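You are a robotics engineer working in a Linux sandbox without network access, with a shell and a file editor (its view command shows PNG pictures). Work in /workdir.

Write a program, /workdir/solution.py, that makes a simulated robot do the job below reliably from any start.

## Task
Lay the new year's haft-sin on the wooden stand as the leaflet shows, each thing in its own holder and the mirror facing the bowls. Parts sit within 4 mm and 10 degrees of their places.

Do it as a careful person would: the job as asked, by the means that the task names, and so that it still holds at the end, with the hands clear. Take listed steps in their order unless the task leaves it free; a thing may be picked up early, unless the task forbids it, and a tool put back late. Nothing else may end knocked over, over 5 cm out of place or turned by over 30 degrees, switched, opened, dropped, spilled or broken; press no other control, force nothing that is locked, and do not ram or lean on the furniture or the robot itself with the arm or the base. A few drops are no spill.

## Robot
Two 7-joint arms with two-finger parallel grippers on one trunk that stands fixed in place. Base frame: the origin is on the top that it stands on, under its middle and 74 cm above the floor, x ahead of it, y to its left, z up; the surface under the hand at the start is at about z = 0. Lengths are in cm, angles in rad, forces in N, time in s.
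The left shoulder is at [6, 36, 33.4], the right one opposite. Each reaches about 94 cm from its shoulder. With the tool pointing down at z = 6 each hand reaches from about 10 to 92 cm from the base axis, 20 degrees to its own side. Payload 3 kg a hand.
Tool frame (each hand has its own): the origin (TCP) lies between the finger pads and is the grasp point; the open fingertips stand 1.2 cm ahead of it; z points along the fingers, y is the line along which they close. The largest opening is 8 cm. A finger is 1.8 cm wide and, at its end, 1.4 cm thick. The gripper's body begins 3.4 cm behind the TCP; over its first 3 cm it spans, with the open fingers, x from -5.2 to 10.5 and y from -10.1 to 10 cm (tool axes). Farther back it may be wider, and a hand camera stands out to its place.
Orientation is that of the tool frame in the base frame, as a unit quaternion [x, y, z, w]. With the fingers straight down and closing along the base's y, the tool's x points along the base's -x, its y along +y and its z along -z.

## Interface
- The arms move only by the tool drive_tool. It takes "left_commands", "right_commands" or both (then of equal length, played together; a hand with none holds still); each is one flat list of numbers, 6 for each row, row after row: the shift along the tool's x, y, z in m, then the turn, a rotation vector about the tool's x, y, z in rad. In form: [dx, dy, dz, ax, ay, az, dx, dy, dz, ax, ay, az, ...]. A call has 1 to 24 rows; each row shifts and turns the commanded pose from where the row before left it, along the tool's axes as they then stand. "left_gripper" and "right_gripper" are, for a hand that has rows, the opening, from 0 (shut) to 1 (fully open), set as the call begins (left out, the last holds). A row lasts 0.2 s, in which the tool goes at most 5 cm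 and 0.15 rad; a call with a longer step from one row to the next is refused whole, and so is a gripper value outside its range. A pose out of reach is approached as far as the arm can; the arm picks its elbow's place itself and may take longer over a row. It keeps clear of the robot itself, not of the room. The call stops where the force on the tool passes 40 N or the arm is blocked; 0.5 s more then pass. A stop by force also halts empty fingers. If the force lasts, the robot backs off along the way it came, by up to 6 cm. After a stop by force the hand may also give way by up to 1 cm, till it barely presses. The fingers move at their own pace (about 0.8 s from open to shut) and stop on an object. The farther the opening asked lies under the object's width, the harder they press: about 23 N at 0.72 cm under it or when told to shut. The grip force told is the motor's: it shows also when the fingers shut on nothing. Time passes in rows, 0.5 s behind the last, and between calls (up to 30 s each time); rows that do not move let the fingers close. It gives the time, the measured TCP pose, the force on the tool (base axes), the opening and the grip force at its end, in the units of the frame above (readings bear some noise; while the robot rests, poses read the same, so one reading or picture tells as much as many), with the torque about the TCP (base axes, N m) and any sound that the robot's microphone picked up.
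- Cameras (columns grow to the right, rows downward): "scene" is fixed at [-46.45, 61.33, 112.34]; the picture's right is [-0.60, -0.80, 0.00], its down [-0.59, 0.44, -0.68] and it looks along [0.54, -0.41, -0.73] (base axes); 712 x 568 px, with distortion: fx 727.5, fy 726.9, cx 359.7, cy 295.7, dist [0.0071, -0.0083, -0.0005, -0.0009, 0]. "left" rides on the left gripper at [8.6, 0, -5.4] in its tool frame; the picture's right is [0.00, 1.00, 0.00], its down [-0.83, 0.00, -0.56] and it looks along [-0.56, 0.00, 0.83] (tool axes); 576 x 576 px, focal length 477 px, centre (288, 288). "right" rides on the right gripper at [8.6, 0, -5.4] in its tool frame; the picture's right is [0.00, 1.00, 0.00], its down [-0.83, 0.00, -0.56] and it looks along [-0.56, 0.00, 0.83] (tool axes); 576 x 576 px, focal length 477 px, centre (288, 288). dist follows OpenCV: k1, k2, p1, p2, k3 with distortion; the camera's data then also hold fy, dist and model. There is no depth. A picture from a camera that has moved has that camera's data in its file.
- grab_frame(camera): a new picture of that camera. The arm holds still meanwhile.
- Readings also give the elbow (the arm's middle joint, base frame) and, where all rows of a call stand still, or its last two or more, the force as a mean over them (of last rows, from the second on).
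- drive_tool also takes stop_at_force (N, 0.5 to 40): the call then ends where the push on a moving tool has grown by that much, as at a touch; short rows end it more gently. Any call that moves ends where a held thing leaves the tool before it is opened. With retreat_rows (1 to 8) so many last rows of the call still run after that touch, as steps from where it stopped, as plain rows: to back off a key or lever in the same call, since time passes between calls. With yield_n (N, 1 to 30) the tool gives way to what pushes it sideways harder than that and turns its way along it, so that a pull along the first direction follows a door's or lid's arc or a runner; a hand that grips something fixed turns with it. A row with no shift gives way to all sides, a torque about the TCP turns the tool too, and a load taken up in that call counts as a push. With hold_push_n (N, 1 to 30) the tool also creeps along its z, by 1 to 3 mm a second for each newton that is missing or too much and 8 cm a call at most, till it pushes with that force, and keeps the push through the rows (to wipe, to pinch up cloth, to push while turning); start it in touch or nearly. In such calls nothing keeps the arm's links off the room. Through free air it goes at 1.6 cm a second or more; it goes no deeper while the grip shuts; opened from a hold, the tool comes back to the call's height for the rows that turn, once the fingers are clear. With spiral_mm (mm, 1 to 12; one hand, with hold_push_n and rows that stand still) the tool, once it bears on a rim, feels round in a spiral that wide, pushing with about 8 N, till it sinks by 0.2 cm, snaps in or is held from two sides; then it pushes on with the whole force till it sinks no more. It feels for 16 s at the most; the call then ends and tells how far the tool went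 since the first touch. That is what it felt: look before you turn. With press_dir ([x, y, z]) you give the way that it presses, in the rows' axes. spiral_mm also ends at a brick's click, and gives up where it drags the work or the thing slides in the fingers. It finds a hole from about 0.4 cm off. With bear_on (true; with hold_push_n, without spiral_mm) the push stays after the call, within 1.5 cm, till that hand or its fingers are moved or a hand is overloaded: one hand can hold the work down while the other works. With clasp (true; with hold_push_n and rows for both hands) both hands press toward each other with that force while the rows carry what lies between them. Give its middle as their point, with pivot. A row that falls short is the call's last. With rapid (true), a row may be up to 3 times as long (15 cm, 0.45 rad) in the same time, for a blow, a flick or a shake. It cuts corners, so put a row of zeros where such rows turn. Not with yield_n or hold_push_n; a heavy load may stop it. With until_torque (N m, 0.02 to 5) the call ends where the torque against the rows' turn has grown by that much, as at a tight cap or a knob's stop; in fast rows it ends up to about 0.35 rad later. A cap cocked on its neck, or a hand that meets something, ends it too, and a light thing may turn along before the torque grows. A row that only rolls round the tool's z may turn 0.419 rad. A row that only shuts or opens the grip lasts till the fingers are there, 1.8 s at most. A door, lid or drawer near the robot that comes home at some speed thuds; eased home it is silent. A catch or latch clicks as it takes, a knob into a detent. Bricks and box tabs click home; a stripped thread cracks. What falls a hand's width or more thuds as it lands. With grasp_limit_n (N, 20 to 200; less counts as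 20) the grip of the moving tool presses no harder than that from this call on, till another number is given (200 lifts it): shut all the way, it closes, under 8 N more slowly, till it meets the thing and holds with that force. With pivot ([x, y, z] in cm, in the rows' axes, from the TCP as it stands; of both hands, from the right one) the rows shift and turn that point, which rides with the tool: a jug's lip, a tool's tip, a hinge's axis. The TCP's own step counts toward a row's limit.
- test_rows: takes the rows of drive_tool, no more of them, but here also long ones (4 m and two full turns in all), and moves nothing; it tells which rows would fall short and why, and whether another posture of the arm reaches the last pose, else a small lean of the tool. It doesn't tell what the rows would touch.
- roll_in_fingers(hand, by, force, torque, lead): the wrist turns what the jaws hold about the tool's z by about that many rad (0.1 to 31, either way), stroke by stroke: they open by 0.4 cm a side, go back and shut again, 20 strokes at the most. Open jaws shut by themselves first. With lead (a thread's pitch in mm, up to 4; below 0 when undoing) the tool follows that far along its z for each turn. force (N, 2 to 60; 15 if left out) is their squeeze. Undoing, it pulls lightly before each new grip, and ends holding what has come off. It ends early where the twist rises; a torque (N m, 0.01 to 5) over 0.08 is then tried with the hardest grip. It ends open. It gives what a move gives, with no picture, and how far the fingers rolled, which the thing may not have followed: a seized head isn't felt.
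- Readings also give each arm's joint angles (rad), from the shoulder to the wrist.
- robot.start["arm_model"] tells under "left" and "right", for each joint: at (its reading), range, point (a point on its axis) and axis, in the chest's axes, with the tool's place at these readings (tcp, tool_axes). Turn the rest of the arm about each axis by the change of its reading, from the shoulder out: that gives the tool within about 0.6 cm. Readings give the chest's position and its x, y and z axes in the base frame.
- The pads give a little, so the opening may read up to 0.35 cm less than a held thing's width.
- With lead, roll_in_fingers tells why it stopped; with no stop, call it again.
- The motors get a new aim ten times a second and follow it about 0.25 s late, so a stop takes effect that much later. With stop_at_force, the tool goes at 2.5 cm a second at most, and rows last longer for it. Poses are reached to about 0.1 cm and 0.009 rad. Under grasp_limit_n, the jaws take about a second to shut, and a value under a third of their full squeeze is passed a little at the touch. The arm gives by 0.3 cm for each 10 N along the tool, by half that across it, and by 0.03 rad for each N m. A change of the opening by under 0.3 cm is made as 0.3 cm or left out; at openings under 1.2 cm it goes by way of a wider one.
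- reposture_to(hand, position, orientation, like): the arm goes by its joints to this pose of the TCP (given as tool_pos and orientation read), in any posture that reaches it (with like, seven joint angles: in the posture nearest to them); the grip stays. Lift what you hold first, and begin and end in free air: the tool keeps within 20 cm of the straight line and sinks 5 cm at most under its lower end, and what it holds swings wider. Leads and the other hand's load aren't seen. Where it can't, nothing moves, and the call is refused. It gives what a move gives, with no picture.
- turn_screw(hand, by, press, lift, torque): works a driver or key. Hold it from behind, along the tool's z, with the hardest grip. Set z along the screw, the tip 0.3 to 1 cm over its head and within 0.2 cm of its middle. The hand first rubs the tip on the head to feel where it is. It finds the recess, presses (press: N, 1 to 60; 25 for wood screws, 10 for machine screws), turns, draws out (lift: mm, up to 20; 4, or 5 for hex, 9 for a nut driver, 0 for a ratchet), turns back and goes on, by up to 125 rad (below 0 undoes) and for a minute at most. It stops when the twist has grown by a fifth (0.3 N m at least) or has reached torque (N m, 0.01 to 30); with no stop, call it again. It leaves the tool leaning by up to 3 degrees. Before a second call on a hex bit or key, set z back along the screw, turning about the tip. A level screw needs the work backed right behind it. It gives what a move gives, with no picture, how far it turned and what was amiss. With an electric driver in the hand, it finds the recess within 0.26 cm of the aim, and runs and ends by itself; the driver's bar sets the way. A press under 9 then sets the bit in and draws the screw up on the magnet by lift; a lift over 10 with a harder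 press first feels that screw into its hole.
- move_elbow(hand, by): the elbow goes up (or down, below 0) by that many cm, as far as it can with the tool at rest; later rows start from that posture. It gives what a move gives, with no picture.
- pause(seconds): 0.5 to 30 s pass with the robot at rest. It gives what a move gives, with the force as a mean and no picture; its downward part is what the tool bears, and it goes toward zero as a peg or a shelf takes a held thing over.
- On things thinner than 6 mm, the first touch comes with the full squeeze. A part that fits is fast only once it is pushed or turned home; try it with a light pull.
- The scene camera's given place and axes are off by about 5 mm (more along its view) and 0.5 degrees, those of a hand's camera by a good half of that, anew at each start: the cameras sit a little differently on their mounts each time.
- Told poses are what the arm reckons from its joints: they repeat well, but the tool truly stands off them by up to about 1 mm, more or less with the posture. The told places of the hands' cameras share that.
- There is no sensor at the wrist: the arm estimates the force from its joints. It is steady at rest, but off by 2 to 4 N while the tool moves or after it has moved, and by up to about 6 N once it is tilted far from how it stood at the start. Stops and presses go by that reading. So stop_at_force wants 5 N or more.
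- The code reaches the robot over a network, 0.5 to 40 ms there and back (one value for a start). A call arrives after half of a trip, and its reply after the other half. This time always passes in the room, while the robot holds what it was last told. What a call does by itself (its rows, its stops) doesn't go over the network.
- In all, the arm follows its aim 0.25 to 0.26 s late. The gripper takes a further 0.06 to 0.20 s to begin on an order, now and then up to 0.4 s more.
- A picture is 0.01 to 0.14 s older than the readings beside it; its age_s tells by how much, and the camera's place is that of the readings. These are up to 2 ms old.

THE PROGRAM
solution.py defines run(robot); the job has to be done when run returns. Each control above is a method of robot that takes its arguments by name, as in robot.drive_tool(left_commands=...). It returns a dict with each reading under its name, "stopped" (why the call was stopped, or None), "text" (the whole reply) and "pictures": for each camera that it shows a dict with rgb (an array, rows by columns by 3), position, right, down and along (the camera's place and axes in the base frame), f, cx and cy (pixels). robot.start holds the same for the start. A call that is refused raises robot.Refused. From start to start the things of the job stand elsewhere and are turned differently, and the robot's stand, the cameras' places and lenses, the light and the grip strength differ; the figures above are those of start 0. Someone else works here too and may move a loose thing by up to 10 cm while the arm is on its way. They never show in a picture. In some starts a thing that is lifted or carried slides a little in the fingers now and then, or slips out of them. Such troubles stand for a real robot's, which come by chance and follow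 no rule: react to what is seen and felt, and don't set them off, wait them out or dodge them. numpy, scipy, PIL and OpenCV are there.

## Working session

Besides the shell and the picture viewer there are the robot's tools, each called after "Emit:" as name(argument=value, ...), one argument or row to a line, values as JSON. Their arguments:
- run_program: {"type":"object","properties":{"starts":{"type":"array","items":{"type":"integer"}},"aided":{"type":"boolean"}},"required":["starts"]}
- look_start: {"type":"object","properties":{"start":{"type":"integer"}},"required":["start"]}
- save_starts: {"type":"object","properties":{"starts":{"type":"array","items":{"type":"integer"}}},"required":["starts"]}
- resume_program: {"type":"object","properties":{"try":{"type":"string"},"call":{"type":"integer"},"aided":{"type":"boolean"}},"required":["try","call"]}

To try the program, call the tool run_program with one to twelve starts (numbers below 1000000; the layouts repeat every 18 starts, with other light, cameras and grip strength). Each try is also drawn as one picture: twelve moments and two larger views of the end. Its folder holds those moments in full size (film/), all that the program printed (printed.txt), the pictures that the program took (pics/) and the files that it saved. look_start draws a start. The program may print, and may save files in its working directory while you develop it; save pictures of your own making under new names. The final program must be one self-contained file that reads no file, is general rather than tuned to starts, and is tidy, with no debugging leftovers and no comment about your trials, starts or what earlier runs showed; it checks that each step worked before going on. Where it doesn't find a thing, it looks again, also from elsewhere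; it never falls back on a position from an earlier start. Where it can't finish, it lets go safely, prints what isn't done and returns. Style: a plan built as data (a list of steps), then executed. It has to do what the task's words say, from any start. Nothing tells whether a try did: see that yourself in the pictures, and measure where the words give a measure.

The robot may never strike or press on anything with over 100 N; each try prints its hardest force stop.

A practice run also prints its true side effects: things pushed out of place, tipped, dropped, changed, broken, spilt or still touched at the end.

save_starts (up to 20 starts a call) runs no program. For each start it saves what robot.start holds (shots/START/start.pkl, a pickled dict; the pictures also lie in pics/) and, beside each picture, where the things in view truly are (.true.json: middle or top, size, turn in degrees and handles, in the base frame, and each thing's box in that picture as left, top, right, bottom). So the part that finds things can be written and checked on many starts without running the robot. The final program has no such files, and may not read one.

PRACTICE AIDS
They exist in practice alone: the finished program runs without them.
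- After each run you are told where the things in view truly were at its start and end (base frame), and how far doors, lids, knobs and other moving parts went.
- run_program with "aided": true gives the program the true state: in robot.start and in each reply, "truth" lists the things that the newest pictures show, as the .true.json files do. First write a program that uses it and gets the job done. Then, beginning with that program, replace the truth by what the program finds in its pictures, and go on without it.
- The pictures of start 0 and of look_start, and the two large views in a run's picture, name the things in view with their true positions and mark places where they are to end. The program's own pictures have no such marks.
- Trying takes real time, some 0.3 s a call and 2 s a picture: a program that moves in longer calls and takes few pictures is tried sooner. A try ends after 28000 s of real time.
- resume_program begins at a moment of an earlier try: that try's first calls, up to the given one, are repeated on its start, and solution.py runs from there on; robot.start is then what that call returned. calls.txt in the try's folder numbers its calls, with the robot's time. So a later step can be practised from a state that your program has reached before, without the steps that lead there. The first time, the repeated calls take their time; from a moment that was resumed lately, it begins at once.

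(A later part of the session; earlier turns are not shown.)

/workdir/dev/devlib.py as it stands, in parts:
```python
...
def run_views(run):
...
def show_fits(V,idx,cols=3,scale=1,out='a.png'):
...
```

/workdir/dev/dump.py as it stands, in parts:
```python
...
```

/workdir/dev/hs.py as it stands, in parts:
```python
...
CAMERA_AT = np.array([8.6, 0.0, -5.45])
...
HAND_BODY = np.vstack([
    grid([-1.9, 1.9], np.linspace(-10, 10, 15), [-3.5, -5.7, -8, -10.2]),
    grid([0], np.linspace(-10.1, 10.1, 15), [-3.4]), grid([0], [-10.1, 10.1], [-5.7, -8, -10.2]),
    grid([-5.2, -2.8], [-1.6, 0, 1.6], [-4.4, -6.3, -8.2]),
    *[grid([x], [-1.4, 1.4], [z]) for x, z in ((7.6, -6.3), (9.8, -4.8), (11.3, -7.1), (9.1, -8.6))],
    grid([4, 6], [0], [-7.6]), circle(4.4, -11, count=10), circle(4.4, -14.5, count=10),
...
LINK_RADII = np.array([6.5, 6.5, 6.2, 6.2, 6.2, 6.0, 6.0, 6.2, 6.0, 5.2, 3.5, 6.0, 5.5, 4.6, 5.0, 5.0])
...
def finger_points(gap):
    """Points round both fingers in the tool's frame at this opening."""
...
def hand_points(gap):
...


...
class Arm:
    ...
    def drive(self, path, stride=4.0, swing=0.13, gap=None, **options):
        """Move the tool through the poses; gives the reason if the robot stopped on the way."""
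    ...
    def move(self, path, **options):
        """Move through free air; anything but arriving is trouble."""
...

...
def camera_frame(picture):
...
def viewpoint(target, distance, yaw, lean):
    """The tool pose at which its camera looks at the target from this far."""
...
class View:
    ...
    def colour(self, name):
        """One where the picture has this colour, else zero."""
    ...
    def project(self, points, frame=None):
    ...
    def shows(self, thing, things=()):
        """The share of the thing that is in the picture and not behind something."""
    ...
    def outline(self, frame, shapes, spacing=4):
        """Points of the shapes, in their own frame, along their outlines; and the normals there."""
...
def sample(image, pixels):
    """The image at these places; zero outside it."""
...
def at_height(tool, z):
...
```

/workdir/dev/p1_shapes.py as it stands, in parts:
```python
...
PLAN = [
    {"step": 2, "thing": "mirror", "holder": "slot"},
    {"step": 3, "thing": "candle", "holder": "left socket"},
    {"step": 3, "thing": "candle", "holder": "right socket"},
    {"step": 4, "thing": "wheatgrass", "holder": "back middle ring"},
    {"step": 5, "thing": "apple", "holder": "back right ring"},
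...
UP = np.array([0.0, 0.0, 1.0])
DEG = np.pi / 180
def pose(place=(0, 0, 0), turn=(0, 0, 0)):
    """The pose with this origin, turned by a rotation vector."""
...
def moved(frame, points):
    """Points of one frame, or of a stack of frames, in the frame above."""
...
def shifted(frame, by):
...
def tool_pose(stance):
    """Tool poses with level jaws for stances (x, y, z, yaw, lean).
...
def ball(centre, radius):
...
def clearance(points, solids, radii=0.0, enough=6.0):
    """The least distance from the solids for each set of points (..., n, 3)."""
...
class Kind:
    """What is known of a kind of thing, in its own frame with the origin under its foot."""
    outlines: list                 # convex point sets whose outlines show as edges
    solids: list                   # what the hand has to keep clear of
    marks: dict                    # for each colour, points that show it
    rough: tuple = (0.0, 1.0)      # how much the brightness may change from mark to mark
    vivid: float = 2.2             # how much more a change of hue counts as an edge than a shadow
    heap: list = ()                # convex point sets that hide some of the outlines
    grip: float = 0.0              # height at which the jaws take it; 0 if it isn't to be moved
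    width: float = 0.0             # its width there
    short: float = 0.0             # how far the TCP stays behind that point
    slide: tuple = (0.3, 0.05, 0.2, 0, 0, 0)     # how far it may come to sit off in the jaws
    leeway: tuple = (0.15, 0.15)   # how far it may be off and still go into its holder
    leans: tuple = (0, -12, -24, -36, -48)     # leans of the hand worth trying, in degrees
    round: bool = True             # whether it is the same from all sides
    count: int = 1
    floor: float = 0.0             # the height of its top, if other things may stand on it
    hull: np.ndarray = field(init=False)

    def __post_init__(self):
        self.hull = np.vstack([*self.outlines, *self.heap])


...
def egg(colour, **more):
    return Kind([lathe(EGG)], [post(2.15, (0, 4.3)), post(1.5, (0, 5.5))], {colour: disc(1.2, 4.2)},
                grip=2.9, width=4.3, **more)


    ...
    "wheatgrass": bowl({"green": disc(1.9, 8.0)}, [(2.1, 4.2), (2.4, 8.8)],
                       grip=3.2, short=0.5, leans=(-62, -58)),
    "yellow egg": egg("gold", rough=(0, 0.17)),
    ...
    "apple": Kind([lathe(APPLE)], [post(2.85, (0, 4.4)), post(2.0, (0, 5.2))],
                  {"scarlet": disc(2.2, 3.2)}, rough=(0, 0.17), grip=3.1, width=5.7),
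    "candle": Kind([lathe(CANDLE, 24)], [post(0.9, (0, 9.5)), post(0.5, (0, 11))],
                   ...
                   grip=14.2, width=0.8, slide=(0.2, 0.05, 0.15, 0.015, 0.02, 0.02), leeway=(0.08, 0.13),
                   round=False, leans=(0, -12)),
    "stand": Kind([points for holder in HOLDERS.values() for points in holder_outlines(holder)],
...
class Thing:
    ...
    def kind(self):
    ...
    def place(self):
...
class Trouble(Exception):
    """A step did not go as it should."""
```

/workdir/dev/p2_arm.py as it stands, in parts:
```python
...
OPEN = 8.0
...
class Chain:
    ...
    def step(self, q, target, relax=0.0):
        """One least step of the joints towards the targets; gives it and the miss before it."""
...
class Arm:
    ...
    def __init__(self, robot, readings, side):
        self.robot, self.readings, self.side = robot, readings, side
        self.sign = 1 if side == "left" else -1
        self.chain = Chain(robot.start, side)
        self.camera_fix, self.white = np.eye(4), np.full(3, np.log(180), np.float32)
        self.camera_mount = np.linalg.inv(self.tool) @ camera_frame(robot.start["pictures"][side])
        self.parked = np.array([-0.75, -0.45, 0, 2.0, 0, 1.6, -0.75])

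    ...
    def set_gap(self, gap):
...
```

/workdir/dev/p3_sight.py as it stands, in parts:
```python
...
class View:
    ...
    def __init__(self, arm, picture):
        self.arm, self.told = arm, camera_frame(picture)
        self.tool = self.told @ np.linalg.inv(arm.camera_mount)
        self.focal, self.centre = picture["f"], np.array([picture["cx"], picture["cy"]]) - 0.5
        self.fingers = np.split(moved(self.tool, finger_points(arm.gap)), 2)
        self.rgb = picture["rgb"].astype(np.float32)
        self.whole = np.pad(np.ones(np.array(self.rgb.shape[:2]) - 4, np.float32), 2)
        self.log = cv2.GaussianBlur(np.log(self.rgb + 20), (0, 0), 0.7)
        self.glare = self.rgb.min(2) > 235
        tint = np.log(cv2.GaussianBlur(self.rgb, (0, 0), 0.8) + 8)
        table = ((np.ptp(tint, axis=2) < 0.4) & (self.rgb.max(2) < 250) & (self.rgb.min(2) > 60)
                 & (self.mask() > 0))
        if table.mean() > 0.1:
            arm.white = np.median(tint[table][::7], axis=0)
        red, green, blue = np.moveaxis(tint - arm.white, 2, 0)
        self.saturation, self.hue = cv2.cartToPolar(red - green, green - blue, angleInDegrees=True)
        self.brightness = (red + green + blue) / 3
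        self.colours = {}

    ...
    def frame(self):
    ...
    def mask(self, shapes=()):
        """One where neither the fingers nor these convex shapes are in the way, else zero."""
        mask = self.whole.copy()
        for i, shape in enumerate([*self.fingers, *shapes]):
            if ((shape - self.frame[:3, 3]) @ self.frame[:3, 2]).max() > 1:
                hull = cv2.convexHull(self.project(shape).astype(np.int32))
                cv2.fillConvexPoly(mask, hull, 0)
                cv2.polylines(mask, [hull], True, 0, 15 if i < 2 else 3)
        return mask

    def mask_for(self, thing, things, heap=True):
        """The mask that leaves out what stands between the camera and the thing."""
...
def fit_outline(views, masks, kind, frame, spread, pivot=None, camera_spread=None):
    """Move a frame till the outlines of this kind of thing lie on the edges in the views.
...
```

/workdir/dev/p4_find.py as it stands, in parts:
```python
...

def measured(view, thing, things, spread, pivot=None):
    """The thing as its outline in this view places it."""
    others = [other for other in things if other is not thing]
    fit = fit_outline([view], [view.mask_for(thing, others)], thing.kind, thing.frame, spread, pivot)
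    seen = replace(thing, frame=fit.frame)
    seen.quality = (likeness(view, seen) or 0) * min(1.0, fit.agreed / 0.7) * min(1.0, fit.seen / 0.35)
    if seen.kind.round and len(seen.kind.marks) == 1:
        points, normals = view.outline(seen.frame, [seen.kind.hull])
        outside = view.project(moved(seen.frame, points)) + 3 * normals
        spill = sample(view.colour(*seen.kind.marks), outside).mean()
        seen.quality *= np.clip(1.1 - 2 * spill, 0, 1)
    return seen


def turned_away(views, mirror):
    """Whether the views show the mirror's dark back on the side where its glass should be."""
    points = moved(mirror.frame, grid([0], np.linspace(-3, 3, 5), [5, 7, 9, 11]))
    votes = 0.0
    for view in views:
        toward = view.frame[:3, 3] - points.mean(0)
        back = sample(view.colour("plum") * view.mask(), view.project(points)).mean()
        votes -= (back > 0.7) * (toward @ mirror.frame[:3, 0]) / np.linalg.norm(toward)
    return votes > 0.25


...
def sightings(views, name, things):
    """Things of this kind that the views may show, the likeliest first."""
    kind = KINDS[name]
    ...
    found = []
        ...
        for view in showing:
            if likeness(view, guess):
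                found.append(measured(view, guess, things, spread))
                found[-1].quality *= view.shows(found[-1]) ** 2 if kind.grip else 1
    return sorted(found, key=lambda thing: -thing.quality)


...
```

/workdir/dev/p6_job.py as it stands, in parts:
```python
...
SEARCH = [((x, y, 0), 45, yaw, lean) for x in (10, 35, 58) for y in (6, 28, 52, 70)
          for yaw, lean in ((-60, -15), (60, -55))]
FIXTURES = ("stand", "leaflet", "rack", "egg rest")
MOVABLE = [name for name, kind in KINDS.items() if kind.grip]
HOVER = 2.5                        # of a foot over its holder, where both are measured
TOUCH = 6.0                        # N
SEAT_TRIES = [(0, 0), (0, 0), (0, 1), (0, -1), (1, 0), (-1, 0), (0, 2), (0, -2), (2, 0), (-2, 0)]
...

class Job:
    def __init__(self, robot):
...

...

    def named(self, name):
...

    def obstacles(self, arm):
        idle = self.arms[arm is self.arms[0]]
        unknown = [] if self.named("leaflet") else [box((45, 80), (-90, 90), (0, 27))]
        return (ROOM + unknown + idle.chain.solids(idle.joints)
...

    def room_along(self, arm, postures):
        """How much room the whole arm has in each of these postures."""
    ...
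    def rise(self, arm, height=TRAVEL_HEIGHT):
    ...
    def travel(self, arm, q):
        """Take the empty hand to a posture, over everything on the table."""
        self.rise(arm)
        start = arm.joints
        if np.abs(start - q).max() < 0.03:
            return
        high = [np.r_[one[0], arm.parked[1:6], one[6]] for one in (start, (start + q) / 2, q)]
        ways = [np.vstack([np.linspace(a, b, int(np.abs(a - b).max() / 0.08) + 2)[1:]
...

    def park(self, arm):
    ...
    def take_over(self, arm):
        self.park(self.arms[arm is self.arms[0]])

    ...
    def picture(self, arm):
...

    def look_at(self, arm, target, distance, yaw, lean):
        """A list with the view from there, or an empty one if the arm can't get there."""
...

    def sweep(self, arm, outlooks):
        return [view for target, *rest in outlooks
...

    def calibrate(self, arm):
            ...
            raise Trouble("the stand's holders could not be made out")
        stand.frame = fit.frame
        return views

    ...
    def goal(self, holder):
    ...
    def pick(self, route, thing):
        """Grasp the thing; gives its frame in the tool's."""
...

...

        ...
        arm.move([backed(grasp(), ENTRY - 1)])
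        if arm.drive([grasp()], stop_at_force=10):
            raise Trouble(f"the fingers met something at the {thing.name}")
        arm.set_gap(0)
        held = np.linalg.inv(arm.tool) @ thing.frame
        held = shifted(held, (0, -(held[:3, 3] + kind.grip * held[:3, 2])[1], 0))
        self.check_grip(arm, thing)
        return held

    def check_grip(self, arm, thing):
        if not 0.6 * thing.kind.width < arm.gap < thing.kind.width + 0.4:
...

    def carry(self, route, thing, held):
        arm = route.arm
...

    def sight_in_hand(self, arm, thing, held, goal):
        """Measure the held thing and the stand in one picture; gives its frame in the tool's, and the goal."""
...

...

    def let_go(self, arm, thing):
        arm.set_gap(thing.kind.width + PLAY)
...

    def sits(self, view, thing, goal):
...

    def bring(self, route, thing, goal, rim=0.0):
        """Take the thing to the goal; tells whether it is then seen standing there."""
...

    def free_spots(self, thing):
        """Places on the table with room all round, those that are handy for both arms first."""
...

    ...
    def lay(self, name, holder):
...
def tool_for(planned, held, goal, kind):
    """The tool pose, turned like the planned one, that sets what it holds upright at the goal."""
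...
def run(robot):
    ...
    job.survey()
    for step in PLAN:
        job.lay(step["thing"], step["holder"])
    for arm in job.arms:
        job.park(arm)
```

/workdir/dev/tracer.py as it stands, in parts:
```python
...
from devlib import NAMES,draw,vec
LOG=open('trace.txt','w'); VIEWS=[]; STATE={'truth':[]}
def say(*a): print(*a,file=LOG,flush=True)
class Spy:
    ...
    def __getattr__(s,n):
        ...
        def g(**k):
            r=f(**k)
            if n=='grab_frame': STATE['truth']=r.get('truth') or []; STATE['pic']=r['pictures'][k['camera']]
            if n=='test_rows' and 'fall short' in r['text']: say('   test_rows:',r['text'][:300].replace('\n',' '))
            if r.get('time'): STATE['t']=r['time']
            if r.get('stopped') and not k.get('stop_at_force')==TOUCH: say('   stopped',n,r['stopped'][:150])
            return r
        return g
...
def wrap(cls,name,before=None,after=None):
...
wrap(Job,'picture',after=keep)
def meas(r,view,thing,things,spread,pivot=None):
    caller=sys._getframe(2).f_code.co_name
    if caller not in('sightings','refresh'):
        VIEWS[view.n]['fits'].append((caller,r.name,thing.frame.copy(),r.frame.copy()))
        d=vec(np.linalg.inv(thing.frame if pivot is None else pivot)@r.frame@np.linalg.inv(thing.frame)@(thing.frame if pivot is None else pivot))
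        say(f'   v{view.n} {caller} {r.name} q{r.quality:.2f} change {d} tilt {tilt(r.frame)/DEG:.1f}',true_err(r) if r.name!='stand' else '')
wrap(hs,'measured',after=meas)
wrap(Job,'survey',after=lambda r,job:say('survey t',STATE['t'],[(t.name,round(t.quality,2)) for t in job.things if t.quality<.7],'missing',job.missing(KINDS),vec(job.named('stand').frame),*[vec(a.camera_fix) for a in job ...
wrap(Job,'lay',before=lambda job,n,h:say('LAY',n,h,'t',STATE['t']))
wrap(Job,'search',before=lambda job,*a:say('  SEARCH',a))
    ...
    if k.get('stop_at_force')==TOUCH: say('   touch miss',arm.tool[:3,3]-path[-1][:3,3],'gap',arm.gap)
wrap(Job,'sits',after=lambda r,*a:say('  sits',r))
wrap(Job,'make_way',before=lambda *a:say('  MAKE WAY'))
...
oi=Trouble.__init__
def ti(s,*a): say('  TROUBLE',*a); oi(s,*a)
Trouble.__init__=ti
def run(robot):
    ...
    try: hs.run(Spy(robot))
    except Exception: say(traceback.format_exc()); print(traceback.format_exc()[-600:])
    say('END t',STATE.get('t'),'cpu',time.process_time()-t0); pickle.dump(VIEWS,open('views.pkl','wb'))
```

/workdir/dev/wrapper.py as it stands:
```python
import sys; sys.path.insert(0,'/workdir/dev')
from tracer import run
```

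```bash
cd /workdir/dev
python3 - <<'E'
s=open('p1_shapes.py').read()
s=s.replace('''    count: int = 1
''','''    watched: bool = False          # whether it takes the other hand's camera to see how it is held
    count: int = 1
''')
s=s.replace("grip=3.2, short=0.5, leans=(-62, -58))","grip=3.2, short=0.5, leans=(-62, -58), watched=True)")
s=s.replace("round=False, leans=(0, -12)),","round=False, watched=True, leans=(0, -12)),")
open('p1_shapes.py','w').write(s)
s=open('p3_sight.py').read()
s=s.replace("        self.fingers = np.split(moved(self.tool, finger_points(arm.gap)), 2)\n","        self.screens = np.split(moved(self.tool, finger_points(arm.gap)), 2)\n")
s=s.replace('''"""One where neither the fingers nor these convex shapes are in the way, else zero."""''','''"""One where neither a hand nor these convex shapes are in the way, else zero."""''')
s=s.replace("enumerate([*self.fingers, *shapes])","enumerate([*self.screens, *shapes])").replace("15 if i < 2 else 3","15 if i < len(self.screens) else 3")
open('p3_sight.py','w').write(s)
s=open('p4_find.py').read()
s=s.replace('''def measured(view, thing, things, spread, pivot=None):
    """The thing as its outline in this view places it."""
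    others = [other for other in things if other is not thing]
    fit = fit_outline([view], [view.mask_for(thing, others)], thing.kind, thing.frame, spread, pivot)
''','''def measured(view, thing, things, spread, pivot=None, more=()):
    """The thing as its outline places it, in this view and in some more."""
    views = [view, *more]
    masks = [one.mask_for(thing, things) for one in views]
    fit = fit_outline(views, masks, thing.kind, thing.frame, spread, pivot)
''')
open('p4_find.py','w').write(s)
s=open('p6_job.py').read()
s=s.replace('''    def obstacles(self, arm):
        idle = self.arms[arm is self.arms[0]]
''','''    def other(self, arm):
        return self.arms[arm is self.arms[0]]

    def obstacles(self, arm):
        idle = self.other(arm)
''').replace("self.park(self.arms[arm is self.arms[0]])","self.park(self.other(arm))")
a=s.index('    def look_at'); b=s.index('    def sweep')
s=s[:a]+'''    def reach(self, arm, tool, room=2.0):
        """Take the empty hand to a pose, if there is a free way and this much room there."""
        postures = arm.chain.postures(tool[None])[1]
        for q in postures[self.room_along(arm, postures) > room] if len(postures) else ():
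            try:
                self.travel(arm, q)
                return True
            except Trouble:
                continue
        return False

    def look_at(self, arm, target, distance, yaw, lean):
        """A list with the view from there, or an empty one if the arm can't get there."""
        self.take_over(arm)
        there = self.reach(arm, viewpoint(target, distance, yaw * arm.sign * DEG, lean * DEG))
        return [self.picture(arm)] if there else []

    def watch(self, arm, thing):
        """Bring the other hand to where it sees what this one holds; tells whether it could."""
        hand = moved(arm.tool, hand_points(arm.gap))
        solids = [ball(point, 0.5) for point in hand] + arm.chain.solids(arm.joints)[-len(LINK_RADII):]
        solids += [solid for other in self.things if other is not thing and other.kind.grip
                   for solid in other.solids()]
        for yaw, lean in WATCH:
            tool = viewpoint(thing.place + 2 * UP, 38, yaw * DEG, lean * DEG)
            sight = np.linspace(thing.place + UP, moved(tool, CAMERA_AT[None])[0], 20)[2:]
            if ((thing.kind.round or abs(yaw) <= 60) and clearance(sight, solids) > 1.5
                    and self.reach(self.other(arm), tool, room=4.5)):
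                return True
        return False

'''+s[b:]
s=s.replace('''FIXTURES = (''','''WATCH = [(side * yaw, lean) for yaw in range(0, 181, 20) for lean in (12, 0) for side in (1, -1)]
FIXTURES = (''')
a=s.index('    def sight_in_hand'); b=s.index('    def let_go')
s=s[:a]+'''    def stand_shift(self, view, goal):
        """The move that takes the stand from where it was thought to be to where the view shows it."""
        stand = self.named("stand")
        seen = measured(view, stand, self.things, (0.15, 0.15, 0.08, 0, 0, 0.2 * DEG), goal)
        return seen.frame @ np.linalg.inv(stand.frame)

    def sight_in_hand(self, arm, thing, held, goal, watched):
        """Measure the held thing against the stand; gives its frame in the tool's, and the goal."""
        view, more = self.picture(arm), []
        thing.frame = view.tool @ held
        shift = self.stand_shift(view, goal) if goal[2, 3] > 1 else np.eye(4)
        if watched:
            more = [self.picture(self.other(arm))]
            more[0].screens += [*view.screens, moved(view.tool, HAND_BODY)]
            more[0].told = shift @ np.linalg.inv(self.stand_shift(more[0], goal)) @ more[0].told
        jaws = pose(view.tool[:3, 3], np.arctan2(-view.tool[0, 1], view.tool[1, 1]) * UP)
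        thing.frame = measured(view, thing, self.things, thing.kind.slide, jaws, more).frame
        return np.linalg.inv(view.tool) @ thing.frame, shift @ goal

    def seat(self, route, thing, held, goal, rim):
        """Lower the thing inside a rim of this height, and feel that it stands on the bottom."""
        arm, planned, seen, watched = route.arm, tool_pose(route.carry[-1]), goal, False
        for aside in SEAT_TRIES:
            arm.move([tool_for(planned, held, shifted(seen, (rim + HOVER) * UP), thing.kind)], stride=2.0)
            thing.frame = arm.tool @ held
            watched = watched or (thing.kind.watched and rim > 0 and self.watch(arm, thing))
            held, seen = self.sight_in_hand(arm, thing, held, goal, watched)
            aim = seen @ pose((*np.multiply(aside, thing.kind.leeway), 0))
            arm.move([tool_for(planned, held, shifted(aim, (rim + 0.7) * UP), thing.kind)], stride=0.8)
            seated = shifted(arm.tool, aim[:3, 3] - (arm.tool @ held)[:3, 3])
            touched = arm.drive([shifted(seated, (rim + 0.5) * UP), shifted(seated, -0.6 * UP)],
                                stride=0.15, stop_at_force=TOUCH)
            self.check_grip(arm, thing)
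            thing.frame = arm.tool @ held
            if touched and thing.place[2] < seen[2, 3] + np.clip(rim / 2, 0.3, 0.6):
                return self.take_over(arm)
            arm.move([shifted(arm.tool, 1.0 * UP)])
        raise Trouble(f"the {thing.name} does not go down into its place")

'''+s[b:]
open('p6_job.py','w').write(s)
s=open('tracer.py').read()
s=s.replace("def meas(r,view,thing,things,spread,pivot=None):","def meas(r,view,thing,things,spread,pivot=None,more=()):")
s=s.replace("        VIEWS[view.n]['fits'].append((caller,r.name,thing.frame.copy(),r.frame.copy()))","        for w in [view,*more]: VIEWS[w.n]['fits'].append((caller,r.name,thing.frame.copy(),view.frame@np.linalg.inv(view.frame)@camera_frame(VIEWS[w.n]['pic'])@np.linalg.inv(w.told)@r.frame))")
s=s.replace("        say(f'   v{view.n} {caller}","        if r.name!='stand' or r.quality<.5 or abs(d[:3]).max()>.15: say(f'   v{view.n} {caller}")
s=s.replace("wrap(Job,'sits'","wrap(Job,'watch',after=lambda r,job,arm,th:say('  watch',r,job.other(arm).tool[:3,3]))\nwrap(Job,'sits'")
s=s.replace("print(traceback.format_exc()[-600:])","print(traceback.format_exc()[-150:])").replace("say(traceback.format_exc());","say(traceback.format_exc()[-700:]);")
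open('tracer.py','w').write(s)
E
./build.sh; python3 -c "import hs"
```

```text
(no output)
```

Emit:
run_program(
  starts=[4],
  aided=true,
)

```text
start 4: the program ran to its end; ended at 356 s after 241 calls; force stops 0; side effects: none; picture: runs/011_start4/film.png
truly, at the start (base frame, cm): sumac bowl middle [29.5, -18.7, 2.3], turned -83.0 degrees; samanu bowl middle [26.2, 43.5, 2.0], turned 97.0 degrees; coin bowl middle [8.7, -18.2, 2.0], turned 58.0 degrees; oleaster bowl middle [12.8, 13.2, 2.4], turned -57.0 degrees; vinegar bowl middle [42.3, -36.9, 1.8], turned 118.0 degrees; garlic bowl middle [30.6, -31.2, 2.9], turned -15.0 degrees; wheatgrass bowl middle [58.2, 27.9, 4.4], turned 138.0 degrees; small apple middle [41.0, 62.2, 2.6], turned -171.0 degrees; brass mirror middle [43.5, 43.4, 9.1], turned -84.0 degrees; red taper candle middle [39.8, 49.6, 6.3], turned -84.0 degrees; blue wooden egg middle [54.1, 2.1, 2.7], turned -15.0 degrees; red taper candle middle [41.1, 36.7, 6.3], turned -84.0 degrees; yellow wooden egg middle [17.4, -11.5, 2.7], turned -145.0 degrees; candle holder middle [41.7, 43.3, 1.4], turned -84.0 degrees; wooden stand middle [33.2, 10.0, 2.1], turned -90.0 degrees; egg rest middle [43.0, -21.5, 1.0], turned -90.0 degrees
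truly, at the end (base frame, cm): sumac bowl middle [29.5, -18.7, 2.3], turned -83.0 degrees; samanu bowl middle [26.2, 43.5, 2.0], turned 97.0 degrees; coin bowl middle [8.7, -18.2, 2.0], turned 58.0 degrees; oleaster bowl middle [12.8, 13.2, 2.4], turned -57.0 degrees; vinegar bowl middle [42.3, -36.9, 1.8], turned 118.0 degrees; wheatgrass bowl middle [34.2, 10.0, 6.2], turned 73.0 degrees; small apple middle [34.7, 1.6, 4.4], turned 74.0 degrees; brass mirror middle [41.2, 9.9, 10.1], turned -90.0 degrees; red taper candle middle [40.8, -1.5, 7.3], turned 155.0 degrees; blue wooden egg middle [58.0, 2.2, 2.4], turned -86.0 degrees; yellow wooden egg middle [35.0, -6.5, 4.5], turned 139.0 degrees; wooden stand middle [33.2, 10.0, 2.1], turned -90.0 degrees; leaflet middle [60.5, -27.9, 13.3], turned -84.0 degrees; egg rest middle [43.0, -21.5, 1.0], turned -90.0 degrees
)
hs.Trouble: the right hand did not arrive: stopped in row 13 (right hand): the held thing left the tool; the commanded pose is now the measured one
```

```bash
cd /workdir; cut -c1-170 runs/011_start4/trace.txt | grep -v "^  File\|^    [a-z~^]" | head -120
```

```text
survey t 73.8 [('oleaster', np.float64(0.56)), ('coins', np.float64(0.48))] missing [] [33.36  9.96  0.    0.    0.    0.05] [ 0.01 -0.3  -0.55  0.11 -0.41 -0.04] [ 0.01 
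LAY mirror slot t 73.8
  route ('left', array([43.58, 43.57, 19.6 , -1.47,  0.  ]), array([41.36,  9.97, 19.6 , -1.57,  0.  ]), np.float64(4.1))
   v17 pick mirror q0.76 change [-0.01 -0.12 -0.    0.   -0.03  0.16] tilt 0.6 err [ 0.19 -0.04 -0.  ] truetilt 0
  held [ 0.02  0.19 14.12] gap 0.8
  watch True [32.32 -5.49 30.88]
   v18 sight_in_hand mirror q1.00 change [-0.22 -0.01  0.13 -0.52  0.04 -0.11] tilt 1.2 err [0.18 0.05 0.18] truetilt 1
   touch miss [-0.01  0.    0.59] gap 0.8
   v20 sits mirror q0.85 change [-0.01 -0.16 -0.11  0.08 -0.22 -0.  ] tilt 0.2 err [ 0.12 -0.1   0.06] truetilt 0
  sits True
LAY candle left socket t 117.1
  route ('left', array([41.26, 36.72, 14.  , -0.35,  0.  ]), array([40.95, 21.47, 14.  , -0.77,  0.  ]), np.float64(3.8))
   v22 pick candle q1.00 change [ 0.05 -0.03  0.    0.    0.    0.  ] tilt 0.0 err [0.18 0.04 0.  ] truetilt 0
  held [-0.04 -0.01  7.96] gap 1.78
   v23 sight_in_hand candle q0.83 change [-0.06  0.    0.13  0.25  0.66 -0.  ] tilt 1.3 err [0.16 0.02 0.12] truetilt 1
   touch miss [ 0.07 -0.03  0.54] gap 1.78
   v24 sits candle q1.00 change [-0.3   0.08  0.04  0.53  1.25 -0.  ] tilt 1.0 err [0.02 0.13 0.17] truetilt 0
  sits True
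LAY candle right socket t 144.4
  route ('left', array([39.97, 49.73, 17.36,  1.4 ,  0.  ]), array([40.97, -1.53, 17.36, -0.7 ,  0.  ]), np.float64(4.4))
   v26 pick candle q0.88 change [-0.02 -0.02  0.    0.    0.    0.  ] tilt 0.0 err [0.17 0.11 0.  ] truetilt 0
  held [-0.01 -0.02  7.99] gap 1.78
   v27 stand_shift stand q0.00 change [-0.1   0.01 -0.01  0.    0.    0.02] tilt 0.0 
   v27 sight_in_hand candle q1.00 change [-0.04  0.    0.17  0.08  0.35  0.  ] tilt 0.9 err [0.1  0.02 0.19] truetilt 0
   touch miss [-0.    0.02  0.61] gap 1.75
   v28 sits candle q0.97 change [-0.05 -0.18 -0.08 -0.73  0.03  0.  ] tilt 0.9 err [0.   0.1  0.12] truetilt 0
  sits True
LAY wheatgrass back middle ring t 179.4
  route ('left', array([58.72, 27.48, 20.02, -1.4 , -1.01]), array([34.02,  9.71, 20.02, -2.51, -1.01]), np.float64(5.7))
   v30 pick wheatgrass q0.93 change [-0.08 -0.01  0.    0.    0.    0.  ] tilt 0.0 err [ 0.13 -0.03  0.  ] truetilt 0
  held [-2.72  0.01  2.21] gap 5.46
  watch False [ 35.66 -63.58  53.72]
   v31 stand_shift stand q0.00 change [-0.16 -0.05 -0.1   0.    0.    0.01] tilt 0.0 
   v31 sight_in_hand wheatgrass q0.00 change [-0.  0.  0. -0. -0. -0.] tilt 0.8 err [ 0.05 -0.07  0.04] truetilt 0
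   touch miss [0.03 0.01 0.52] gap 5.46
   v32 sits wheatgrass q0.93 change [ 0.02 -0.09  0.01 -1.86 -0.66  0.  ] tilt 1.9 err [-0.03 -0.13  0.04] truetilt 0
  sits True
LAY apple back right ring t 211.9
  route ('left', array([41.09, 62.06, 17.51, -0.35, -0.63]), array([34.67,  1.46, 17.51, -2.44, -0.63]), np.float64(8.4))
   v34 pick apple q0.81 change [-0.14 -0.08  0.    0.    0.    0.  ] tilt 0.0 err [-0.   -0.06  0.  ] truetilt 0
  held [-1.88 -0.    2.52] gap 5.42
   v35 stand_shift stand q0.00 change [-0.11 -0.03  0.01  0.    0.    0.05] tilt 0.0 
   v35 sight_in_hand apple q0.95 change [-0.2   0.02  0.07  0.   -0.    0.  ] tilt 0.5 err [ 0.11 -0.02  0.27] truetilt 2
   touch miss [0.08 0.   0.54] gap 5.32
   v36 sits apple q0.24 change [-0.12 -0.07  0.26 -0.   -0.   -0.  ] tilt 0.1 err [-0.06 -0.03  0.41] truetilt 0
  sits False
LAY garlic back left ring t 249.5
  route ('right', array([ 30.7 , -31.22,  15.84,   0.  ,  -0.42]), array([34.65, 18.46, 15.84,  2.58, -0.42]), np.float64(9.1))
   v38 pick garlic q1.00 change [-0.05  0.    0.    0.    0.    0.  ] tilt 0.0 err [-0.03 -0.03  0.  ] truetilt 0
  held [-1.38  0.01  3.12] gap 5.42
   v39 stand_shift stand q0.00 change [-0.05 -0.01  0.02  0.    0.   -0.1 ] tilt 0.0 
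   v39 sight_in_hand garlic q0.98 change [ 0.02 -0.01  0.04  0.06  2.59 -0.  ] tilt 2.3 err [ 0.17 -0.05  0.11] truetilt 1
   touch miss [-0.07  0.04  0.39] gap 5.42
   v40 sits garlic q0.89 change [ 0.    0.02  0.05  1.42 -1.82  0.  ] tilt 1.9 err [-0.08 -0.02  0.06] truetilt 0
  sits True
LAY yellow egg right cup t 291.4
  route ('left', array([ 17.71, -11.46,   7.9 ,  -0.35,  -0.21]), array([35.17, -6.54,  7.9 , -1.67, -0.21]), np.float64(4.9))
   v42 pick yellow egg q0.86 change [0.05 0.14 0.   0.   0.   0.  ] tilt 0.0 err [0.15 0.09 0.  ] truetilt 0
  held [-0.62  0.02  2.86] gap 4.17
   v43 stand_shift stand q0.00 change [-0.08  0.01 -0.04  0.    0.   -0.1 ] tilt 0.0 
   v43 sight_in_hand yellow egg q0.61 change [-0.1  -0.04  0.08 -0.    0.   -0.  ] tilt 1.0 err [0.1  0.1  0.03] truetilt 0
   touch miss [-0.    0.06  0.52] gap 4.17
   v44 sits yellow egg q0.13 change [ 0.03  0.22  0.06  0.   -0.    0.  ] tilt 0.3 err [0.3  0.06 0.14] truetilt 0
  sits False
LAY blue egg left cup t 331.7
  route ('right', array([54.29,  2.13, 25.3 ,  0.98,  0.  ]), array([35.14, 26.46, 25.3 ,  1.4 ,  0.  ]), np.float64(7.7))
   v46 pick blue egg q0.76 change [-0.04  0.04  0.    0.    0.    0.  ] tilt 0.0 err [ 0.12 -0.03  0.  ] truetilt 0
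  held [-0.04  0.01  2.92] gap 3.99
   stopped drive_tool stopped in row 13 (right hand): the held thing left the tool; the commanded pose is now the measured one
  TROUBLE the right hand did not arrive: stopped in row 13 (right hand): the held thing left the tool; the commanded pose is now the measured one
te, thing, goal, HOLDERS[holder].top - STAND_TOP)
hs.Trouble: the right hand did not arrive: stopped in row 13 (right hand): the held thing left the tool; the commanded pose is now the measured one

END t 355.9 cpu 27.792930331
```

```bash
cd /workdir/dev; python3 - <<'E'
from devlib import *
V=run_views('011'); show_fits(V,[19,30,31,32,35,36,39,40,42,43,44,46],4,0.75)
print([t for t in V[46].truth if 'blue' in t['name']])
E
tail -5 ../runs/011_start4/calls.txt
```

```text
[{'name': 'blue wooden egg', 'centre': [54.1, 2.1, 2.7], 'size': [4.3, 4.1, 5.5], 'yaw': -15.0, 'tilt': 0, 'foot_top_z': [0.0, 5.5]}]
237 348.5 s grab_frame
238 349.3 s drive_tool
239 351.8 s drive_tool
240 352.9 s drive_tool
241 355.9 s drive_tool
```

View /workdir/dev/a.png

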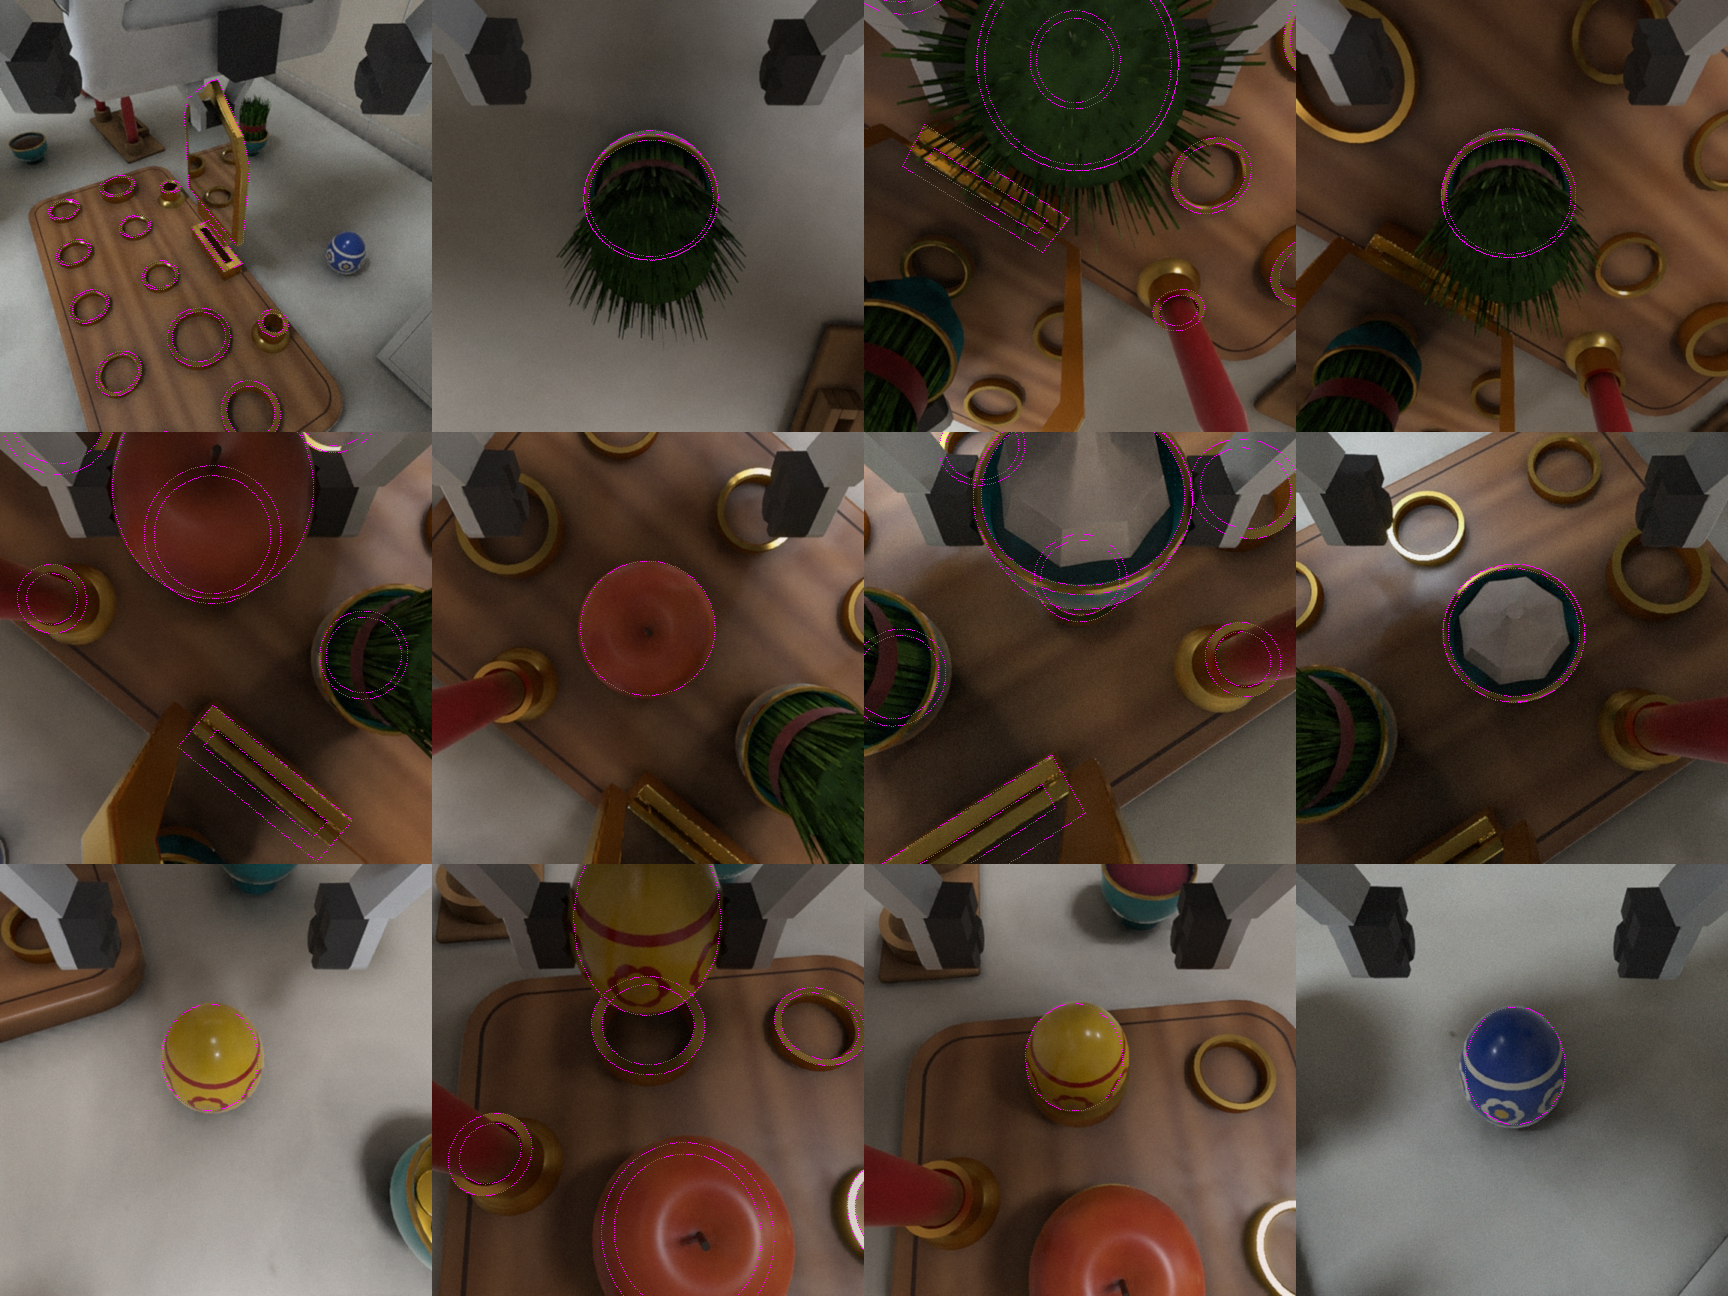

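```bash
cd /workdir; cat > solution.py <<'E'
import sys; sys.path.insert(0,'/workdir/dev')
from devlib import *
def run(robot):
    f=open('log.txt','w'); P=[]
    for i in range(10):
        r=robot.drive_tool(right_commands=[0,0,-.012,0,0,0]*2)
        g=robot.grab_frame(camera='right'); t=[(t['centre'],t['tilt']) for t in g['truth'] if 'blue' in t['name']]
        print(r['time'],r['right_tool_pos'],r['right_finger_gap'],r['right_grasp_force'],r['stopped'],t,file=f,flush=True)
E
```

```text
(no output)
```

Emit:
resume_program(
  try="011_start4",
  call=240,
  aided=true,
)

```text
start 4: the program ran to its end; ended at 363 s after 20 calls; force stops 0; side effects: none; picture: runs/012_start4/film.png
truly, at the start (base frame, cm): sumac bowl middle [29.5, -18.7, 2.3], turned -83.0 degrees; samanu bowl middle [26.2, 43.5, 2.0], turned 97.0 degrees; coin bowl middle [8.7, -18.2, 2.0], turned 58.0 degrees; oleaster bowl middle [12.8, 13.2, 2.4], turned -57.0 degrees; vinegar bowl middle [42.3, -36.9, 1.8], turned 118.0 degrees; garlic bowl middle [30.6, -31.2, 2.9], turned -15.0 degrees; wheatgrass bowl middle [58.2, 27.9, 4.4], turned 138.0 degrees; small apple middle [41.0, 62.2, 2.6], turned -171.0 degrees; brass mirror middle [43.5, 43.4, 9.1], turned -84.0 degrees; red taper candle middle [39.8, 49.6, 6.3], turned -84.0 degrees; blue wooden egg middle [54.1, 2.1, 2.7], turned -15.0 degrees; red taper candle middle [41.1, 36.7, 6.3], turned -84.0 degrees; yellow wooden egg middle [17.4, -11.5, 2.7], turned -145.0 degrees; candle holder middle [41.7, 43.3, 1.4], turned -84.0 degrees; wooden stand middle [33.2, 10.0, 2.1], turned -90.0 degrees; egg rest middle [43.0, -21.5, 1.0], turned -90.0 degrees
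truly, at the end (base frame, cm): sumac bowl middle [29.5, -18.7, 2.3], turned -83.0 degrees; samanu bowl middle [26.2, 43.5, 2.0], turned 97.0 degrees; coin bowl middle [8.7, -18.2, 2.0], turned 58.0 degrees; oleaster bowl middle [12.8, 13.2, 2.4], turned -57.0 degrees; vinegar bowl middle [42.3, -36.9, 1.8], turned 118.0 degrees; wheatgrass bowl middle [34.2, 10.0, 6.2], turned 73.0 degrees; small apple middle [34.7, 1.6, 4.4], turned 74.0 degrees; brass mirror middle [41.2, 9.9, 10.1], turned -90.0 degrees; red taper candle middle [40.8, -1.5, 7.3], turned 155.0 degrees; blue wooden egg middle [55.9, -5.2, 1.9], turned 47.0 degrees; red taper candle middle [40.8, 21.5, 7.3], turned -108.0 degrees; yellow wooden egg middle [35.0, -6.5, 4.5], turned 139.0 degrees; wooden stand middle [33.2, 10.0, 2.1], turned -90.0 degrees; leaflet middle [60.5, -27.9, 13.3], turned -84.0 degrees; egg rest middle [43.0, -21.5, 1.0], turned -90.0 degrees
```

```bash
cd /workdir; cat runs/012_start4/log.txt
```

```text
353.8 [54.22, 2.04, 5.31] 3.99 29.8 None [([54.2, 2.0, 5.1], 2)]
354.8 [54.18, 2.03, 7.76] 3.99 29.9 None [([54.2, 2.0, 7.6], 2)]
355.7 [54.16, 2.03, 10.13] 3.99 29.9 None [([54.1, 2.0, 10.0], 2)]
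356.6 [54.19, 2.01, 12.48] 3.99 30.2 None [([54.2, 2.0, 12.3], 2)]
357.6 [54.16, 2.02, 14.92] 3.99 30.2 None [([54.1, 2.0, 14.8], 2)]
358.8 [54.21, 2.05, 17.33] 0.0 20.4 stopped in row 2 (right hand): the held thing left the tool; the commanded pose is now the measured one [([57.2, -2.0, 2.4], 116)]
359.7 [54.17, 2.02, 19.71] 0.0 21.1 None [([55.9, -5.2, 2.0], 101)]
360.6 [54.16, 2.04, 22.11] 0.0 20.4 None [([55.9, -5.2, 1.9], 99)]
361.6 [54.14, 2.07, 24.51] 0.0 19.8 None [([55.9, -5.2, 1.9], 99)]
362.5 [54.08, 2.02, 26.89] 0.0 20.2 None [([55.9, -5.2, 1.9], 99)]
```

```bash
cd /workdir/dev
python3 - <<'E'
s=open('p1_shapes.py').read()
s=s.replace("grip=3.2, short=0.5, leans=(-62, -58), watched=True)","grip=3.2, short=0.5, leans=(-62, -58))")
s=s.replace("grip=2.9, width=4.3","grip=2.4, width=4.3")
s=s.replace("grip=3.1, width=5.7","grip=2.8, width=5.6")
open('p1_shapes.py','w').write(s)

s=open('p2_arm.py').read()
s=s.replace('''        self.parked = np.array(''','''        self.stand = None          # the stand's frame as this arm reckons it
        self.parked = np.array(''')
open('p2_arm.py','w').write(s)

s=open('p4_find.py').read()
a=s.index("    if seen.kind.round and len(seen.kind.marks) == 1:"); b=s.index("def turned_away")
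s=s[:a]+'''    return seen


def contained(view, thing):
    """One if the thing's colour ends at its outline, down to zero if it goes on all round."""
    if not thing.kind.round or len(thing.kind.marks) > 1:
        return 1.0
    points, normals = view.outline(thing.frame, [thing.kind.hull])
    outside = view.project(moved(thing.frame, points)) + 3 * normals
    return np.clip(1.1 - 2 * sample(view.colour(*thing.kind.marks), outside).mean(), 0, 1)


'''+s[b:]
s=s.replace('''                found.append(measured(view, guess, things, spread))
                found[-1].quality *= view.shows(found[-1]) ** 2 if kind.grip else 1
''','''                seen = measured(view, guess, things, spread)
                seen.quality *= contained(view, seen) * view.shows(seen) ** 2 if kind.grip else 1
                found.append(seen)
''')
open('p4_find.py','w').write(s)

s=open('p6_job.py').read()
s=s.replace("        stand.frame = fit.frame\n","        stand.frame = arm.stand = fit.frame\n")
s=s.replace("seen = measured(view, stand, self.things, (0.15,","seen = measured(view, replace(stand, frame=view.arm.stand), self.things, (0.15,")
a=s.index("    def check_grip"); b=s.index("    def carry")
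s=s[:a]+'''    def holds(self, arm, thing):
        return 0.6 * thing.kind.width < arm.gap < thing.kind.width + 0.4

    def check_grip(self, arm, thing):
        if not self.holds(arm, thing):
            raise Trouble(f"the fingers do not hold the {thing.name}")

'''+s[b:]
s=s.replace("        for aside in SEAT_TRIES:","        for aside in SEAT_TRIES[:4 if thing.kind.width > 4 else None]:")
a=s.index("    def bring"); b=s.index("    def free_spots")
s=s[:a]+'''    def put_back(self, route, thing, grasp):
        """Take the thing back along its way and set it down where the hand took it up."""
        arm, way = route.arm, tool_pose(route.carry)
        nearest = np.argmin(np.linalg.norm(way[:, :2, 3] - arm.tool[:2, 3], axis=1))
        arm.drive([at_height(arm.tool, way[nearest, 2, 3]), *way[nearest::-1], shifted(grasp, 2.5 * UP)],
                  stride=2.0, swing=0.1, stop_at_force=None)
        arm.drive([shifted(grasp, -1.0 * UP)], stride=0.15, stop_at_force=TOUCH)

    def bring(self, route, thing, goal, rim=0.0):
        """Take the thing to the goal; tells whether it is then seen standing there."""
        arm = route.arm
        held = self.pick(route, thing)
        grasp = arm.tool
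        try:
            self.carry(route, thing, held)
            self.seat(route, thing, held, goal, rim)
        except Trouble:
            if self.holds(arm, thing):
                self.put_back(route, thing, grasp)
                thing.frame = grasp @ held
                self.let_go(arm, thing)
            else:
                self.things.remove(thing)
                raise Dropped(f"the {thing.name} slipped out") from None
            raise
        self.let_go(arm, thing)
        return self.sits(self.picture(arm), thing, goal)

'''.replace(", stop_at_force=None","")+s[b:]
s=s.replace('''        if arm.drive([grasp()], stop_at_force=10):
            raise Trouble(f"the fingers met something at the {thing.name}")
        arm.set_gap(0)
        held = np.linalg.inv(arm.tool) @ thing.frame
        held = shifted(held, (0, -(held[:3, 3] + kind.grip * held[:3, 2])[1], 0))
        self.check_grip(arm, thing)
        return held
''','''        if not arm.drive([grasp()], stop_at_force=10):
            arm.set_gap(0)
        if not self.holds(arm, thing):
            self.let_go(arm, thing)
            raise Trouble(f"the fingers did not get hold of the {thing.name}")
        held = np.linalg.inv(arm.tool) @ thing.frame
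        return shifted(held, (0, -(held[:3, 3] + kind.grip * held[:3, 2])[1], 0))
''')
s=s.replace('''    for step in PLAN:
        job.lay(step["thing"], step["holder"])
''','''    for step in PLAN:
        for _ in range(3):
            try:
                job.lay(step["thing"], step["holder"])
                break
            except Dropped:
                break
            except Trouble:
                pass
''')
s=s.replace("class Job:","class Dropped(Trouble):\n    pass\n\n\nclass Job:")
s=s.replace('''        self.rise(arm)
        start = arm.joints
''','''        self.rise(arm)
        if arm.gap < OPEN - 0.2:
            arm.set_gap(OPEN)
        start = arm.joints
''')
open('p6_job.py','w').write(s)
s=open('tracer.py').read()
s=s.replace("if r.name!='stand' or r.quality<.5 or abs(d[:3]).max()>.15:","if r.name!='stand' or abs(d[:3]).max()>.15:")
s=s.replace("def ti(s,*a): say('  TROUBLE',*a); oi(s,*a)","def ti(s,*a): say('  TROUBLE',*a,'t',STATE.get('t'),'call',STATE['n']); oi(s,*a)")
s=s.replace("STATE={'truth':[]}","STATE={'truth':[],'n':0}").replace("            r=f(**k)\n","            r=f(**k); STATE['n']+=1\n")
s=s.replace("say('LAY',n,h,'t',STATE['t'])","say('LAY',n,h,'t',STATE['t'],'call',STATE['n'])")
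s=s.replace("            if r.get('time'): STATE['t']=r['time']\n","""            if r.get('time'): STATE['t']=r['time']
            if 'left the tool' in (r.get('stopped') or ''): say('   DROP at',r['left_tool_pos'] if 'left_commands' in k else r['right_tool_pos'])
""")
open('tracer.py','w').write(s)
E
./build.sh; python3 -c "import hs"; cp wrapper.py ../solution.py
cat > sm.sh <<'E'
#!/bin/bash
# short summary of traces: sm.sh 013
for d in /workdir/runs/$1_*; do echo "== $(basename $d) $(tail -1 $d/trace.txt | cut -c1-40) touches $(grep -c 'touch miss' $d/trace.txt)"; grep -E "^LAY|TROUBLE|DROP|SEARCH|MAKE|sits False|watch False|Error|test_rows|stopped" $d/trace.txt | awk '/^LAY/{l=$0;next}{if(l!=""){print l;l=""};print}' | cut -c1-${2:-150} | head -${3:-25}; done
E
chmod +x sm.sh
```

```text
(no output)
```

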